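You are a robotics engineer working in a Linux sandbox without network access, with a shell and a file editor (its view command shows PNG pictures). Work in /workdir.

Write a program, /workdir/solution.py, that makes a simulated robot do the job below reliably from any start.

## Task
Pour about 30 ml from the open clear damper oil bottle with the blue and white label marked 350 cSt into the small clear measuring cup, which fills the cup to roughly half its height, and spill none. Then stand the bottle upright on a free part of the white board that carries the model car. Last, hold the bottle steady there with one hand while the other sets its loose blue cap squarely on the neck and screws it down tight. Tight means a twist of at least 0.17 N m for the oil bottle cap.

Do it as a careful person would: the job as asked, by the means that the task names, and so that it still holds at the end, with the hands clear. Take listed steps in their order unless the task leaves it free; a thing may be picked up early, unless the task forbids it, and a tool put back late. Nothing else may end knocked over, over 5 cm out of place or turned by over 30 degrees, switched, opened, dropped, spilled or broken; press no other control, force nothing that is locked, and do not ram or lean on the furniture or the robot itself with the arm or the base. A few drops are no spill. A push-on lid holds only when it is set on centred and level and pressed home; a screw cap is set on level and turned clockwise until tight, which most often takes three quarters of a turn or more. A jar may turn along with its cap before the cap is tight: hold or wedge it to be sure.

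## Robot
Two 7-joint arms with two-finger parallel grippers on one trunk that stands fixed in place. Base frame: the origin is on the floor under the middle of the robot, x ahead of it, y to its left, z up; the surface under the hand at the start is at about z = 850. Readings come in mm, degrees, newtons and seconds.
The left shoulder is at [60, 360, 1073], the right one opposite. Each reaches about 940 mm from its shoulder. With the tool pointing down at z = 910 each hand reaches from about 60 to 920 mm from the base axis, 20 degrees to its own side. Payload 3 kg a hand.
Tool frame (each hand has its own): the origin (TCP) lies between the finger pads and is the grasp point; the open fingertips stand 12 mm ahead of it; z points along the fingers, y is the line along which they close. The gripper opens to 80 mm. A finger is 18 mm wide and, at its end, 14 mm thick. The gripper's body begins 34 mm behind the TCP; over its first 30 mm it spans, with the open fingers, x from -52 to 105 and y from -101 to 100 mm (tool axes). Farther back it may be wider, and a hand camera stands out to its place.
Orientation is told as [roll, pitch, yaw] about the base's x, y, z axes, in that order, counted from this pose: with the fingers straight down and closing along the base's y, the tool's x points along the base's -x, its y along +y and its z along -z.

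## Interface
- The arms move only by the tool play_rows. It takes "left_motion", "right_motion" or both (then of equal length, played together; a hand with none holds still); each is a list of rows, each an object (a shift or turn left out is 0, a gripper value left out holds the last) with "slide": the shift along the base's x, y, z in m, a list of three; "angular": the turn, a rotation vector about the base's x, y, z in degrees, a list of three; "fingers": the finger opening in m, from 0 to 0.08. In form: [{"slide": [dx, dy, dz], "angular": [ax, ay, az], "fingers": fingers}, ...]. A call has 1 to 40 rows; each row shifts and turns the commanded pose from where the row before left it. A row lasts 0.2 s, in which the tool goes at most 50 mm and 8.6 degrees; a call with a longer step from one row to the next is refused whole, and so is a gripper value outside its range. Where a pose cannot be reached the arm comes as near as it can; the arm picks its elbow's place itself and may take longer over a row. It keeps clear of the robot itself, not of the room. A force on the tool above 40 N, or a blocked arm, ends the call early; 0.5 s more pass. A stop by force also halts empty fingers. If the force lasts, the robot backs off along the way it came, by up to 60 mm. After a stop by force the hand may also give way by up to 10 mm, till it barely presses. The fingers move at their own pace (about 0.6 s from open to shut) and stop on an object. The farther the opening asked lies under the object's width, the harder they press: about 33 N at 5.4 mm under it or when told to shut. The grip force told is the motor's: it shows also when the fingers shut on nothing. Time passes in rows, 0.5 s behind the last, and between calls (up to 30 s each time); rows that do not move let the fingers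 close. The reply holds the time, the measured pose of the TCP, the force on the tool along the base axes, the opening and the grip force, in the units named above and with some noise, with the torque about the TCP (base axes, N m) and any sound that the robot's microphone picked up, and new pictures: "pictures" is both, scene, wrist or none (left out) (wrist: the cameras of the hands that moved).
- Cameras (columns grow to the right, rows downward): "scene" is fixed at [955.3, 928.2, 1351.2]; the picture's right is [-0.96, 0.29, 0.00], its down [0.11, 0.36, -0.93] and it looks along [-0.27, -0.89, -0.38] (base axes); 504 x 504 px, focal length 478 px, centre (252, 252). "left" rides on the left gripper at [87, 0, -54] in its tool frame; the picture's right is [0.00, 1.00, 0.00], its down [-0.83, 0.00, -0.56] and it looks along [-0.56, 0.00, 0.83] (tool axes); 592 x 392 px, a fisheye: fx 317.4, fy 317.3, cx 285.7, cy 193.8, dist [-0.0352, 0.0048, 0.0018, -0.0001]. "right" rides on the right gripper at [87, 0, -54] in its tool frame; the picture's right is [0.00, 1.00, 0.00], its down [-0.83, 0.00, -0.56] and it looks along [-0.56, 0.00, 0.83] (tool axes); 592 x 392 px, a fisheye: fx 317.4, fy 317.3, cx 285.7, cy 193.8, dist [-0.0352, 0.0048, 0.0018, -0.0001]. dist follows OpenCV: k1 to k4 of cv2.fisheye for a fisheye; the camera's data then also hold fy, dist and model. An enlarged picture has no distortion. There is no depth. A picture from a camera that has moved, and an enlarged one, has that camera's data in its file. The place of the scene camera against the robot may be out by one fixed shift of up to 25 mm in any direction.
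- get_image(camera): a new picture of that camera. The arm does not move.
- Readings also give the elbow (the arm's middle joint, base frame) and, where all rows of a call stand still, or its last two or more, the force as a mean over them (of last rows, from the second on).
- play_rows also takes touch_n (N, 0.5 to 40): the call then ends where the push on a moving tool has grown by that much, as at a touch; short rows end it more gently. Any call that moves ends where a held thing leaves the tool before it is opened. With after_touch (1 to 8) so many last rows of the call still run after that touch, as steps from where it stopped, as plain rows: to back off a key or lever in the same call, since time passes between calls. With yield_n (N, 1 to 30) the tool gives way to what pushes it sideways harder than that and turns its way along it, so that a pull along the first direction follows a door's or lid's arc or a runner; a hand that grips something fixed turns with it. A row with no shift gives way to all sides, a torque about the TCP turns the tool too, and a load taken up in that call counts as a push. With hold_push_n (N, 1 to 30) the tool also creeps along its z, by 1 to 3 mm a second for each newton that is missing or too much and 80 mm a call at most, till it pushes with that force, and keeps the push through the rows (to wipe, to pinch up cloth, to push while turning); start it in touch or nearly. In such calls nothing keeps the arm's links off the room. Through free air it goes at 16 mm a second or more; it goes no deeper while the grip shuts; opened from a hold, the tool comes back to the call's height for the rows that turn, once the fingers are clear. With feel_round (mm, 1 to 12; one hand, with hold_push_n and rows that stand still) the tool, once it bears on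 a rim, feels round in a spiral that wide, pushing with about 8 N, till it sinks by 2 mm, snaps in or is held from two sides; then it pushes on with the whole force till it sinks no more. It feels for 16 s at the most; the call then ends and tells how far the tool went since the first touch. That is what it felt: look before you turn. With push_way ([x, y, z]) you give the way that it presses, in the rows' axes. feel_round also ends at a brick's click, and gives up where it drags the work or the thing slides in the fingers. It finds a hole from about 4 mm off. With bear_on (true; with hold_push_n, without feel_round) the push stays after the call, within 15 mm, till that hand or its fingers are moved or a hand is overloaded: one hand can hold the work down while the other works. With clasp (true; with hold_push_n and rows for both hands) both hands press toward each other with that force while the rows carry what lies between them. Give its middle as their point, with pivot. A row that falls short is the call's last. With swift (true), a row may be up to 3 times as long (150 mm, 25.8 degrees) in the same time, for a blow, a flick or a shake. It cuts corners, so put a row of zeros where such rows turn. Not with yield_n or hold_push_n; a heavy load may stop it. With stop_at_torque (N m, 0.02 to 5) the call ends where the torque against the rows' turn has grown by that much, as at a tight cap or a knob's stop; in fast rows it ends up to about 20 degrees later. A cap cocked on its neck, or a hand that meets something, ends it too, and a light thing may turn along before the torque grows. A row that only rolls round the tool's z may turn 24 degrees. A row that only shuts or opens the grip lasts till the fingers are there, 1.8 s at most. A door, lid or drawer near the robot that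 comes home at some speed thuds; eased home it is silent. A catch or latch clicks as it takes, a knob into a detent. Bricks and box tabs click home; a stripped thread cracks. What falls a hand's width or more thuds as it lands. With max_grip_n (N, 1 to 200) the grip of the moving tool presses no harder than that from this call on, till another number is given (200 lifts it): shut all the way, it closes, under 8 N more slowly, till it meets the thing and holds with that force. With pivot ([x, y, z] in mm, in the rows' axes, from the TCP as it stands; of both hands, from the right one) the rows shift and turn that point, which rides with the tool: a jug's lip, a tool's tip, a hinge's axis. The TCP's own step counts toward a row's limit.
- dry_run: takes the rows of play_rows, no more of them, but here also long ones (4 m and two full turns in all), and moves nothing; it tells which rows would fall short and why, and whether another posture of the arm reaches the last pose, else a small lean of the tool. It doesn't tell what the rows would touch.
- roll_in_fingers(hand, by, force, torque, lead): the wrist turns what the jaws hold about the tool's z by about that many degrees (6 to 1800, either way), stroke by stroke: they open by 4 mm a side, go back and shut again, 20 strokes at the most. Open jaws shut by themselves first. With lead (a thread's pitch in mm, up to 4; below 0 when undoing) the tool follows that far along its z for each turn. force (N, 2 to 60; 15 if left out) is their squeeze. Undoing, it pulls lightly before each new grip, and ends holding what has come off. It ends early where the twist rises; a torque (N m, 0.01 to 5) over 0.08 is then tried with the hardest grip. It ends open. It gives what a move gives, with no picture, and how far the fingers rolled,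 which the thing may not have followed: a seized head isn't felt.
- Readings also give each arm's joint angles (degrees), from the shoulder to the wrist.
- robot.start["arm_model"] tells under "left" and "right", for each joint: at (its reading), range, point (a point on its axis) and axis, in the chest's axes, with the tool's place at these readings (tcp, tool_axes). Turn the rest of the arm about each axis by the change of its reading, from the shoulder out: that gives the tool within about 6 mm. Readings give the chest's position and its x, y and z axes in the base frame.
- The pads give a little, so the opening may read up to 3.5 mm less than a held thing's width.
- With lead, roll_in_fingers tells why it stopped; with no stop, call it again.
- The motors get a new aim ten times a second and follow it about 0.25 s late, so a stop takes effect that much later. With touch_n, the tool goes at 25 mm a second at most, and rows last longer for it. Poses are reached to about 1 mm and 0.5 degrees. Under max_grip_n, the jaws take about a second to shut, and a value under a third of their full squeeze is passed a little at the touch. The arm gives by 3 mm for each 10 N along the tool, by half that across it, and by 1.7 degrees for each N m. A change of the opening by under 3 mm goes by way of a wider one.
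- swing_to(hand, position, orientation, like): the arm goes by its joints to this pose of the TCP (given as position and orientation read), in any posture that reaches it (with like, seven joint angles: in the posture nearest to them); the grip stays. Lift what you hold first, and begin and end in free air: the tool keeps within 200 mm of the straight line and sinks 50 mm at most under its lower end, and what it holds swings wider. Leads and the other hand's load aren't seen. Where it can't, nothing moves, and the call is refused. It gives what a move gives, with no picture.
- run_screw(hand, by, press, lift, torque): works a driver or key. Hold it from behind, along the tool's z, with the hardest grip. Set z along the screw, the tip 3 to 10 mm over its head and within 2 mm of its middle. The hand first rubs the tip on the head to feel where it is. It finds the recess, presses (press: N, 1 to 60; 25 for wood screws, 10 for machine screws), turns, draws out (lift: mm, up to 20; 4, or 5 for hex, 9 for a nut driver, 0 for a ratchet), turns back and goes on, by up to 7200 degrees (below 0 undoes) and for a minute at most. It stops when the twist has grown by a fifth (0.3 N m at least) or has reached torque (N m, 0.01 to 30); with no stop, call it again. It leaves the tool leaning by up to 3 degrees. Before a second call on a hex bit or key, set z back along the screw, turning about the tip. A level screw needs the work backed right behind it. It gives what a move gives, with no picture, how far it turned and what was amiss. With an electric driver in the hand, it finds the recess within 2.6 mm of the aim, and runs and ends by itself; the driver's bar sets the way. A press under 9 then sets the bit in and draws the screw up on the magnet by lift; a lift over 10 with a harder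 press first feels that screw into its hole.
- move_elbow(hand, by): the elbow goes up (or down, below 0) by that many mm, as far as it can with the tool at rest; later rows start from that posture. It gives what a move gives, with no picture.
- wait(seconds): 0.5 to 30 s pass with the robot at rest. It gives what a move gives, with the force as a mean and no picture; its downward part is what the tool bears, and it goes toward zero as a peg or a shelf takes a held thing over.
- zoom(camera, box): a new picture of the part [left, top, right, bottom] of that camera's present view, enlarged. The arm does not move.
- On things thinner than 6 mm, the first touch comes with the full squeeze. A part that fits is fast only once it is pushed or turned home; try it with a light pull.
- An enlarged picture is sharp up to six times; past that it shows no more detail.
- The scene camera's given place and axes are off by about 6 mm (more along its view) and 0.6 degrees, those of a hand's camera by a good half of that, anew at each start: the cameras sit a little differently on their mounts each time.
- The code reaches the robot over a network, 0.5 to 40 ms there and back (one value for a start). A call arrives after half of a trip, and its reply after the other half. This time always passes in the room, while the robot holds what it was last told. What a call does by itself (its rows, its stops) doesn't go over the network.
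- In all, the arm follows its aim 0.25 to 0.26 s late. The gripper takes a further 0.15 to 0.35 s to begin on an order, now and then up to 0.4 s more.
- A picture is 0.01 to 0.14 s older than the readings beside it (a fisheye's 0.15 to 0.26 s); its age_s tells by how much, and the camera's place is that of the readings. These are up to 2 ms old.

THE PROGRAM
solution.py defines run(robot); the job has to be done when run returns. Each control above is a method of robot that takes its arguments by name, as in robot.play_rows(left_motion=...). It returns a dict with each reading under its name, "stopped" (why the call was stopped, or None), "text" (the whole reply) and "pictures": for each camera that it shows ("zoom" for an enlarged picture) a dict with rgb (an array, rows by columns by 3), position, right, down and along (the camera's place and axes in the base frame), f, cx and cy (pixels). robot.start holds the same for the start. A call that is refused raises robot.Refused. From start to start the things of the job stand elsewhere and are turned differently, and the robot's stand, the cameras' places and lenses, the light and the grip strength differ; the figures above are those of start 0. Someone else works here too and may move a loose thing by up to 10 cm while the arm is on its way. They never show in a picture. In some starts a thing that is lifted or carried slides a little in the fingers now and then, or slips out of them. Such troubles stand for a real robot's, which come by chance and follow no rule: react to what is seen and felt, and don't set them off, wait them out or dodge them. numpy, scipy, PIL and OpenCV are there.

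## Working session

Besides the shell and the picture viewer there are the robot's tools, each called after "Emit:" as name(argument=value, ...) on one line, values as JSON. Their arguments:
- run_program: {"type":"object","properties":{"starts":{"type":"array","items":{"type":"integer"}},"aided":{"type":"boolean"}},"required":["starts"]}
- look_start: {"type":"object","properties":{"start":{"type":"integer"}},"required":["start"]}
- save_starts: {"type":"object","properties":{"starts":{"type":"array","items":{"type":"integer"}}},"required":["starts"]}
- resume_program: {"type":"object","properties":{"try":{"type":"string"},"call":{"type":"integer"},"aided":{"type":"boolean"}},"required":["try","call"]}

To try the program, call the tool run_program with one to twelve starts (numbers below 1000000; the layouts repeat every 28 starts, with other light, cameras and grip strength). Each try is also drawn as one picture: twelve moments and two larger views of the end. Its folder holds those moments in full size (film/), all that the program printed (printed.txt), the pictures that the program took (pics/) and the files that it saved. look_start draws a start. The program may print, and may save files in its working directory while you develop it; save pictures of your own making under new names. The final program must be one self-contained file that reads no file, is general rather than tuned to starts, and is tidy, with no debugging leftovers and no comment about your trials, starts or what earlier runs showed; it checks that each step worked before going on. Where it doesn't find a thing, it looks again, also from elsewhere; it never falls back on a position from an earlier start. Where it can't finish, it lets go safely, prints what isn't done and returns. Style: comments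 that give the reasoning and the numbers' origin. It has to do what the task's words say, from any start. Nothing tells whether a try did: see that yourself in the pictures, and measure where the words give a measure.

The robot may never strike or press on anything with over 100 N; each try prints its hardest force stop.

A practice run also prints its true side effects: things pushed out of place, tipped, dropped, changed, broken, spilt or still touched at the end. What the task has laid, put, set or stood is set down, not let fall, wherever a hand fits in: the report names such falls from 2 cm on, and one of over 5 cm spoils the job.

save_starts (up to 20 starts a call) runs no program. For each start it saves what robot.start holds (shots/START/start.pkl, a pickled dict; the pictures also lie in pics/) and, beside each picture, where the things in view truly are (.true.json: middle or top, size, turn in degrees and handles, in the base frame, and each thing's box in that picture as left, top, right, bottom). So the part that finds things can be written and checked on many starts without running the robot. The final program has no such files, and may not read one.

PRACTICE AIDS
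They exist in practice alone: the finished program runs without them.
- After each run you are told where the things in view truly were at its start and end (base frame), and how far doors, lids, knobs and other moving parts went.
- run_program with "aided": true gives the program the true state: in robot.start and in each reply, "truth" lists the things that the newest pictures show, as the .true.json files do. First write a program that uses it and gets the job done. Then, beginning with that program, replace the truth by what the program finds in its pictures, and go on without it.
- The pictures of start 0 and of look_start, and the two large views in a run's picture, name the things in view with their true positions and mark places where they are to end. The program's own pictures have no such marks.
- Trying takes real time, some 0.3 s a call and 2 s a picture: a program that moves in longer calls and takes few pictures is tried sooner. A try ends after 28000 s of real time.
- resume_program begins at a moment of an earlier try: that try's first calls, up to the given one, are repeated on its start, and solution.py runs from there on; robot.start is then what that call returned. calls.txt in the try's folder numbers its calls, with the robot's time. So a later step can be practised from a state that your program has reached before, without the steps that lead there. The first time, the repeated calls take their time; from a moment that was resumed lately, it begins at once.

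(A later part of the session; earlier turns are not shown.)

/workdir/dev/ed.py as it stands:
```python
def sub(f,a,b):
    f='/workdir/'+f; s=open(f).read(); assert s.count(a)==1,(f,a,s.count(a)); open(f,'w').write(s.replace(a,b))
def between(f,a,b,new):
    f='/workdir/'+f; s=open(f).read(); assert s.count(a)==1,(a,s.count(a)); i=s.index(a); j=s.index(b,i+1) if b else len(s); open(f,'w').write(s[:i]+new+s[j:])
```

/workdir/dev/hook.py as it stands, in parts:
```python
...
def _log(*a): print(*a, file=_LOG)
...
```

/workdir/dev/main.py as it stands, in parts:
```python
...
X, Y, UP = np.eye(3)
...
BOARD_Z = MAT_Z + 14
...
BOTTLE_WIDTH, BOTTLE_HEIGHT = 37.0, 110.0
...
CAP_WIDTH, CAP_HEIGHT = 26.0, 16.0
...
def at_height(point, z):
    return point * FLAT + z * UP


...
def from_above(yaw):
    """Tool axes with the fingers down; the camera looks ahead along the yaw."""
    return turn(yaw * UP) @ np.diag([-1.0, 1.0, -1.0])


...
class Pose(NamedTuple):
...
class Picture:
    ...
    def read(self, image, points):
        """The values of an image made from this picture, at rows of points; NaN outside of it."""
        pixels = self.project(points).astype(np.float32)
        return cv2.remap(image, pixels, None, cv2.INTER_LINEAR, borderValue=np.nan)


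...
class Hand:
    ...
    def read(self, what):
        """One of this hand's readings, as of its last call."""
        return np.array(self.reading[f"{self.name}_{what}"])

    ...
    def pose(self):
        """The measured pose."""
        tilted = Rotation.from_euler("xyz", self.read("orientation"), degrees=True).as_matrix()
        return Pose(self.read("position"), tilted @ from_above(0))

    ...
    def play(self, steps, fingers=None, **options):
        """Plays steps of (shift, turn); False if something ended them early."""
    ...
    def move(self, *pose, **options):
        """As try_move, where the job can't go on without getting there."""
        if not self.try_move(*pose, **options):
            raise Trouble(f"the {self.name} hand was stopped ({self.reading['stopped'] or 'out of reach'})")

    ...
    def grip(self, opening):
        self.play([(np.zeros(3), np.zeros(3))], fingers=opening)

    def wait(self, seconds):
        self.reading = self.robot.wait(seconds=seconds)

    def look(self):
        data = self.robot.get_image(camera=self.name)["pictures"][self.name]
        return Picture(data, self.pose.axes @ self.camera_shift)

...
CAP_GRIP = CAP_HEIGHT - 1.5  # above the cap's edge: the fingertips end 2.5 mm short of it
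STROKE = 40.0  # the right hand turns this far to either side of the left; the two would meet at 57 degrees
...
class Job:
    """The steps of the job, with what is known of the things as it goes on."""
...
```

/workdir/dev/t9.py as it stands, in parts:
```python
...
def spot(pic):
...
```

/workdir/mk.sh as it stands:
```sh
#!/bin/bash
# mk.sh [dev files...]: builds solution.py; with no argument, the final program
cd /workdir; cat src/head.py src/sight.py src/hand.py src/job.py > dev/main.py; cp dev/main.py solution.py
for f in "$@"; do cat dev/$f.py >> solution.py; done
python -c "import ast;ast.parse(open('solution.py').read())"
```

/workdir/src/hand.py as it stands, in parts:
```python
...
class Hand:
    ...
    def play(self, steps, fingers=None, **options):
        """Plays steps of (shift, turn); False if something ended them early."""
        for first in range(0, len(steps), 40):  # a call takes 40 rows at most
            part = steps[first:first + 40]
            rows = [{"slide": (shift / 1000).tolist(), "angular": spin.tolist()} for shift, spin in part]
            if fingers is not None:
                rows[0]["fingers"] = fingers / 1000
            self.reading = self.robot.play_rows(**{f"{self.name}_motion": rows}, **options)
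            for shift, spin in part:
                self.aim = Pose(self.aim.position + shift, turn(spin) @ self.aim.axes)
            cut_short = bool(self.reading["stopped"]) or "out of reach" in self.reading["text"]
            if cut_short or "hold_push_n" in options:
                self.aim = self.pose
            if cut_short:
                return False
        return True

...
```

View /workdir/view/a.png

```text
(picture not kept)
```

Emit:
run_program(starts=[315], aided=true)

```text
start 315: the program ran to its end; ended at 217 s after 164 calls; force stops 0; side effects: none; picture: runs/025_start315/film.png
truly, at the start (base frame, mm): damper oil bottle middle [530.0, -246.0, 905.0], turned 161.0 degrees; measuring cup middle [623.0, 231.0, 882.0], turned 177.0 degrees; set-up board middle [858.0, 0.0, 860.0], turned -90.0 degrees; rear axle middle [699.0, -8.0, 904.0], turned to 0.0 degrees (shut 0.0, open 360.0); spur gear middle [710.0, -354.0, 859.0], turned -90.0 degrees; dusting brush middle [688.0, -494.0, 858.0], turned -20.0 degrees; parts tray middle [710.0, -330.0, 863.0], turned -90.0 degrees; spur gear middle [710.0, -304.0, 859.0], turned -90.0 degrees; wheel hub middle [699.0, -46.0, 904.0], turned to 0.0 degrees (shut 0.0, open 360.0); oil bottle cap middle [630.0, -220.0, 861.0], turned -90.0 degrees; pinion gear middle [721.0, -33.0, 907.0], turned to -0.0 degrees (shut 0.0, open 360.0); plus battery lead middle [803.0, 28.0, 914.0]; hex driver middle [865.0, -426.0, 938.0], turned -90.0 degrees; hex driver middle [865.0, -462.0, 938.0], turned -90.0 degrees; model car chassis middle [823.0, 0.0, 918.0], turned -90.0 degrees; hex driver middle [865.0, -498.0, 938.0], turned -90.0 degrees
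truly, at the end (base frame, mm): damper oil bottle middle [687.0, -118.0, 922.0], turned -179.0 degrees; measuring cup middle [623.0, 231.0, 882.0], turned 177.0 degrees; set-up board middle [858.0, 0.0, 860.0], turned -90.0 degrees; oil bottle cap middle [687.0, -118.0, 973.0], turned 74.0 degrees; wheel hub middle [699.0, -46.0, 904.0], turned to 0.0 degrees (shut 0.0, open 360.0); pinion gear middle [721.0, -33.0, 907.0], turned to -0.0 degrees (shut 0.0, open 360.0); rear axle middle [699.0, -8.0, 904.0], turned to 0.0 degrees (shut 0.0, open 360.0); spur gear middle [710.0, -304.0, 859.0], turned -90.0 degrees; parts tray middle [710.0, -330.0, 863.0], turned -90.0 degrees; plus battery plug middle [772.0, 35.0, 913.0], turned -69.0 degrees; car stand middle [790.0, 6.0, 877.0], turned -90.0 degrees; model car chassis middle [823.0, 0.0, 918.0], turned -90.0 degrees; spur gear middle [710.0, -354.0, 859.0], turned -90.0 degrees; plus battery lead middle [803.0, 28.0, 914.0]; minus battery lead middle [801.0, 19.0, 903.0]; tie rod middle [884.0, -17.0, 914.0], turned to -0.0 degrees (shut -15.0, open 15.0)
truly, parts that move: rear axle turns from 0 (shut) to 360 (open) degrees: 0 at the start, 0 to 0 on the way, 0 at the end; wheel hub turns from 0 (shut) to 360 (open) degrees: 0 at the start, 0 to 0 on the way, 0 at the end; pinion gear turns from 0 (shut) to 360 (open) degrees: -0 at the start, -0 to -0 on the way, -0 at the end; lap timer reset key slides from 0 (shut) to 1 (open) mm: -0 at the start, -0 to -0 on the way, -0 at the end; transmitter steering wheel turns from 0 (shut) to 35 (open) degrees: 0 at the start, 0 to 0 on the way, 0 at the end; lap timer start key slides from 0 (shut) to 1 (open) mm: -0 at the start, -0 to -0 on the way, -0 at the end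; tie rod turns from -15 (shut) to 15 (open) degrees: 0 at the start, 0 to 0 on the way, -0 at the end; steering knuckle turns from -8 (shut) to 95 (open) degrees: 0 at the start, 0 to 0 on the way, 0 at the end
Poured about 30 ml.
The bottle stands on the board.
The cap is tight at 0.28 N m.
```

```bash
cd /workdir && cat > dev/res.py <<'EOF'


def _show(job, tag):
    job.right.look(); job.left.wait(0.5)
    c, b = _T.get('cap'), _T.get('bottle')
    _log('  >>', tag, 'cap', {k: c[k] for k in c if k not in ('name', 'box', 'size')}, 'bottle', b['centre'], b.get('tilt'),
         'R', job.left.reading['right_position'], job.left.reading['right_orientation'], job.left.reading['right_ft_force'], job.left.reading['right_torque'],
         'L', job.left.reading['left_position'], job.left.reading['left_orientation'], job.left.reading['left_ft_force'])


def _run(robot):
    job = Job(robot)
    _log(robot.start['text'])
    z = job.left.pose.axes[:, 2]
    job.yaw = np.degrees(np.arctan2(z[1], z[0]))
    right = job.right
    job.mouth = right.pose.position
    start = from_above(job.yaw + STROKE)
    _show(job, 'begin')
    for k in range(4):
        right.grip(0)
        _show(job, 'gripped')
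        right.play([(np.zeros(3), -5 * UP)] * round(2 * STROKE / 5), hold_push_n=4, stop_at_torque=0.15)
        _show(job, 'turned')
        right.grip(CAP_WIDTH + 10)
        _show(job, 'opened')
        right.move(at_height(job.mouth, BOARD_Z + BOTTLE_HEIGHT - 11 + CAP_GRIP), start, speed=20)
EOF
./mk.sh hook res; grep -A60 "centre_cap" runs/025_start315/log.txt | cut -c1-220 | sed -n 1,42p
```

```text
114 play_ r centre_cap<set_cap_on t 146.2 [687.2, -119.9, 1038.0] F [0.2, 0.2, 0.5] T [0.0, -0.01, -0.01] Lz -0.03 o 24.7 32.2  
     @ cap [687.0, -120.0, 1030.0] tilt 0
   = 116 held cap (array([-0.5, -1.1, 15.5]), -1.0) rating 0.91
117 play_ r centre_cap<set_cap_on t 148.5 [687.2, -117.5, 996.2] F [0.3, 0.2, 0.1] T [0.01, 0.03, 0.01] Lz -0.02 o 24.7 31.6  
118 wait r centre_cap<set_cap_on t 149.5 [687.2, -117.7, 996.5] F [0.4, 0.4, 0.2] T [0.01, -0.02, 0.0] Lz -0.02 o 24.7 31.9  
     @ cap [687.0, -118.0, 989.0] tilt 1
   = 120 bottle [ 686.5 -120.3  961.4] rating 0.89 err [-0.5 -1.3  0.6]
   = 120 held cap (array([-0.2, -0.7, 15.4]), -0.8) rating 0.86
   = centre_cap [686.76, -118.69, 995.91]
121 play_ r set_cap_on<cap_bottle t 150.7 [686.9, -119.4, 996.3] F [-0.2, -0.4, -0.7] T [0.03, -0.01, -0.04] Lz 0.02 o 24.7 31.7  
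122 play_ r set_cap_on<cap_bottle t 151.6 [687.0, -117.9, 996.1] F [0.9, -0.6, -0.1] T [0.06, 0.0, -0.01] Lz 0.01 o 24.7 31.8  
123 play_ r set_cap_on<cap_bottle t 154.6 [687.1, -118.4, 983.1] F [-1.7, 0.0, 0.5] T [0.08, -0.01, 0.01] Lz 0.01 o 24.7 31.7 STOP stopped in row 12 (right hand): the force on the tool changed by as much as was asked; th
124 play_ r screw_cap_down<cap_bottle t 155.8 [687.2, -118.3, 983.1] F [-0.4, -0.1, -0.3] T [-0.01, 0.02, 0.0] Lz 0.01 o 35.6 0.1  
125 play_ r screw_cap_down<cap_bottle t 156.9 [686.5, -120.7, 980.1] F [-0.1, 0.5, -0.2] T [0.01, 0.02, -0.01] Lz -0.01 o 35.6 0.1  
126 play_ r screw_cap_down<cap_bottle t 158.0 [686.3, -120.4, 980.3] F [-0.5, 0.6, 1.2] T [-0.01, 0.02, -0.01] Lz 0.04 o 24.6 32.5  
127 play_ r screw_cap_down<cap_bottle t 161.8 [686.0, -118.7, 979.4] F [-2.1, 2.8, 5.0] T [-0.12, 0.11, 0.0] Lz 0.01 o 24.6 32.3  
128 play_ r screw_cap_down<cap_bottle t 163.7 [686.0, -119.1, 979.5] F [0.7, 0.5, -0.3] T [0.01, 0.01, 0.0] Lz -0.03 o 35.6 0.0  
129 play_ r screw_cap_down<cap_bottle t 167.4 [687.8, -122.1, 978.0] F [-0.5, 0.2, 0.2] T [0.02, 0.0, 0.02] Lz 0.03 o 35.6 0.2  
130 play_ r screw_cap_down<cap_bottle t 168.6 [686.5, -120.8, 978.0] F [-1.6, 1.2, 0.3] T [0.0, 0.0, -0.03] Lz 0.0 o 24.6 32.0  
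131 play_ r screw_cap_down<cap_bottle t 172.3 [685.9, -119.1, 977.1] F [-3.4, 5.6, 2.9] T [0.0, 0.16, 0.02] Lz 0.01 o 24.6 31.7  
132 play_ r screw_cap_down<cap_bottle t 174.6 [685.3, -118.6, 977.2] F [-0.5, 0.4, 0.7] T [-0.01, -0.02, 0.02] Lz -0.02 o 35.8 0.1  
133 play_ r screw_cap_down<cap_bottle t 178.4 [687.7, -123.2, 977.8] F [0.5, -0.6, 0.2] T [-0.03, 0.03, -0.01] Lz -0.01 o 35.8 0.0  
134 play_ r screw_cap_down<cap_bottle t 179.5 [686.7, -121.5, 978.1] F [-2.8, 1.6, 0.2] T [0.03, 0.07, -0.02] Lz 0.02 o 24.7 32.0  
135 play_ r screw_cap_down<cap_bottle t 183.4 [685.9, -119.2, 977.1] F [-6.6, 4.0, 4.5] T [-0.1, 0.24, 0.03] Lz -0.06 o 24.7 31.8  
136 play_ r screw_cap_down<cap_bottle t 185.7 [685.0, -118.0, 977.2] F [-0.5, -0.2, 0.4] T [-0.01, 0.02, 0.0] Lz -0.01 o 35.8 0.1  
137 play_ r screw_cap_down<cap_bottle t 189.6 [688.0, -124.1, 977.9] F [-1.0, 0.3, 0.7] T [-0.01, 0.0, 0.0] Lz 0.02 o 35.8 0.1  
138 play_ r screw_cap_down<cap_bottle t 190.8 [687.2, -122.3, 978.0] F [-3.8, 2.0, 1.2] T [0.03, 0.06, 0.01] Lz 0.02 o 24.7 32.3  
139 play_ r screw_cap_down<cap_bottle t 192.1 [686.8, -121.8, 977.8] F [-0.1, 0.1, 1.2] T [-0.01, 0.06, -0.1] Lz 0.11 o 24.6 32.0 STOP stopped in row 4 (right hand): the torque grew by the amount asked; the commanded pos
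140 play_ r screw_cap_down<cap_bottle t 193.3 [686.7, -121.9, 977.8] F [0.2, 0.1, -0.1] T [0.02, 0.0, 0.19] Lz -0.16 o 24.6 32.1  
141 wait r twist<screw_cap_down t 194.3 [686.7, -121.9, 977.8] F [-0.6, 0.3, -0.8] T [-0.01, 0.06, 0.15] Lz -0.18 o 24.6 32.1  
142 wait r twist<screw_cap_down t 195.4 [686.7, -121.9, 977.8] F [-0.8, 0.1, -0.6] T [0.01, 0.03, 0.15] Lz -0.16 o 24.6 32.0  
   = twist 0.16
143 play_ r screw_cap_down<cap_bottle t 196.5 [686.7, -122.0, 977.8] F [-0.8, -0.3, 1.8] T [-0.01, 0.0, 0.21] Lz -0.22 o 24.6 32.0  
144 wait r twist<screw_cap_down t 197.6 [686.6, -122.0, 977.8] F [-1.2, 0.8, 2.8] T [-0.01, 0.0, 0.22] Lz -0.21 o 24.6 32.4  
145 wait r twist<screw_cap_down t 198.6 [686.6, -122.0, 977.8] F [-1.1, 0.8, 2.7] T [-0.02, -0.03, 0.21] Lz -0.2 o 24.6 31.7  
   = twist 0.21
146 play_ r screw_cap_down<cap_bottle t 199.7 [686.4, -121.7, 977.8] F [0.4, 1.6, 0.8] T [-0.06, -0.02, 0.24] Lz -0.26 o 24.6 31.9  
147 wait r twist<screw_cap_down t 200.8 [686.4, -121.7, 977.8] F [0.3, 0.7, 0.6] T [0.01, -0.01, 0.22] Lz -0.24 o 24.6 31.8  
148 wait r twist<screw_cap_down t 201.8 [686.4, -121.6, 977.8] F [0.3, 0.2, 0.4] T [0.01, -0.03, 0.21] Lz -0.29 o 24.6 32.1  
   = twist 0.24
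149 play_ r screw_cap_down<cap_bottle t 203.0 [686.3, -121.4, 977.7] F [-0.6, 0.4, -0.3] T [-0.03, -0.01, 0.3] Lz -0.29 o 24.6 31.9  
150 wait r twist<screw_cap_down t 204.0 [686.3, -121.4, 977.7] F [-0.4, 0.3, -0.4] T [-0.04, -0.03, 0.29] Lz -0.24 o 24.6 32.1  
```

Emit:
resume_program(try="024_start315", call=139, aided=true)

```text
start 315: the program ran to its end; ended at 222 s after 42 calls; force stops 0; side effects: oil is still touched; picture: runs/026_start315/film.png
truly, at the start (base frame, mm): damper oil bottle middle [530.0, -246.0, 905.0], turned 161.0 degrees; measuring cup middle [623.0, 231.0, 882.0], turned 177.0 degrees; set-up board middle [858.0, 0.0, 860.0], turned -90.0 degrees; rear axle middle [699.0, -8.0, 904.0], turned to 0.0 degrees (shut 0.0, open 360.0); spur gear middle [710.0, -354.0, 859.0], turned -90.0 degrees; dusting brush middle [688.0, -494.0, 858.0], turned -20.0 degrees; parts tray middle [710.0, -330.0, 863.0], turned -90.0 degrees; spur gear middle [710.0, -304.0, 859.0], turned -90.0 degrees; wheel hub middle [699.0, -46.0, 904.0], turned to 0.0 degrees (shut 0.0, open 360.0); oil bottle cap middle [630.0, -220.0, 861.0], turned -90.0 degrees; pinion gear middle [721.0, -33.0, 907.0], turned to -0.0 degrees (shut 0.0, open 360.0); plus battery lead middle [803.0, 28.0, 914.0]; hex driver middle [865.0, -426.0, 938.0], turned -90.0 degrees; hex driver middle [865.0, -462.0, 938.0], turned -90.0 degrees; model car chassis middle [823.0, 0.0, 918.0], turned -90.0 degrees; hex driver middle [865.0, -498.0, 938.0], turned -90.0 degrees
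truly, at the end (base frame, mm): damper oil bottle middle [686.0, -123.0, 922.0], turned 179.0 degrees; measuring cup middle [623.0, 231.0, 882.0], turned 177.0 degrees; set-up board middle [858.0, 0.0, 860.0], turned -90.0 degrees; oil bottle cap middle [688.0, -124.0, 973.0], turned 55.0 degrees; wheel hub middle [699.0, -46.0, 904.0], turned to 0.0 degrees (shut 0.0, open 360.0); pinion gear middle [721.0, -33.0, 907.0], turned to -0.0 degrees (shut 0.0, open 360.0); rear axle middle [699.0, -8.0, 904.0], turned to 0.0 degrees (shut 0.0, open 360.0); car stand middle [790.0, 6.0, 877.0], turned -90.0 degrees; model car chassis middle [823.0, 0.0, 918.0], turned -90.0 degrees; minus battery lead middle [801.0, 19.0, 903.0]; plus battery lead middle [803.0, 28.0, 914.0]; spur gear middle [710.0, -304.0, 859.0], turned -90.0 degrees; parts tray middle [710.0, -330.0, 863.0], turned -90.0 degrees; tie rod middle [884.0, -17.0, 914.0], turned to -0.0 degrees (shut -15.0, open 15.0); tie rod middle [868.0, 21.0, 916.0], turned to 0.0 degrees (shut -15.0, open 15.0); servo arm middle [883.0, 0.0, 911.0], turned to 0.0 degrees (shut -8.0, open 8.0)
truly, parts that move: rear axle turns from 0 (shut) to 360 (open) degrees: 0 at the start, 0 to 0 on the way, 0 at the end; wheel hub turns from 0 (shut) to 360 (open) degrees: 0 at the start, 0 to 0 on the way, 0 at the end; pinion gear turns from 0 (shut) to 360 (open) degrees: -0 at the start, -0 to -0 on the way, -0 at the end; lap timer reset key slides from 0 (shut) to 1 (open) mm: -0 at the start, -0 to -0 on the way, -0 at the end; transmitter steering wheel turns from 0 (shut) to 35 (open) degrees: 0 at the start, 0 to 0 on the way, 0 at the end; lap timer start key slides from 0 (shut) to 1 (open) mm: -0 at the start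, -0 to -0 on the way, -0 at the end; tie rod turns from -15 (shut) to 15 (open) degrees: 0 at the start, 0 to 0 on the way, 0 at the end; tie rod turns from -15 (shut) to 15 (open) degrees: -0 at the start, -0 to -0 on the way, -0 at the end
```

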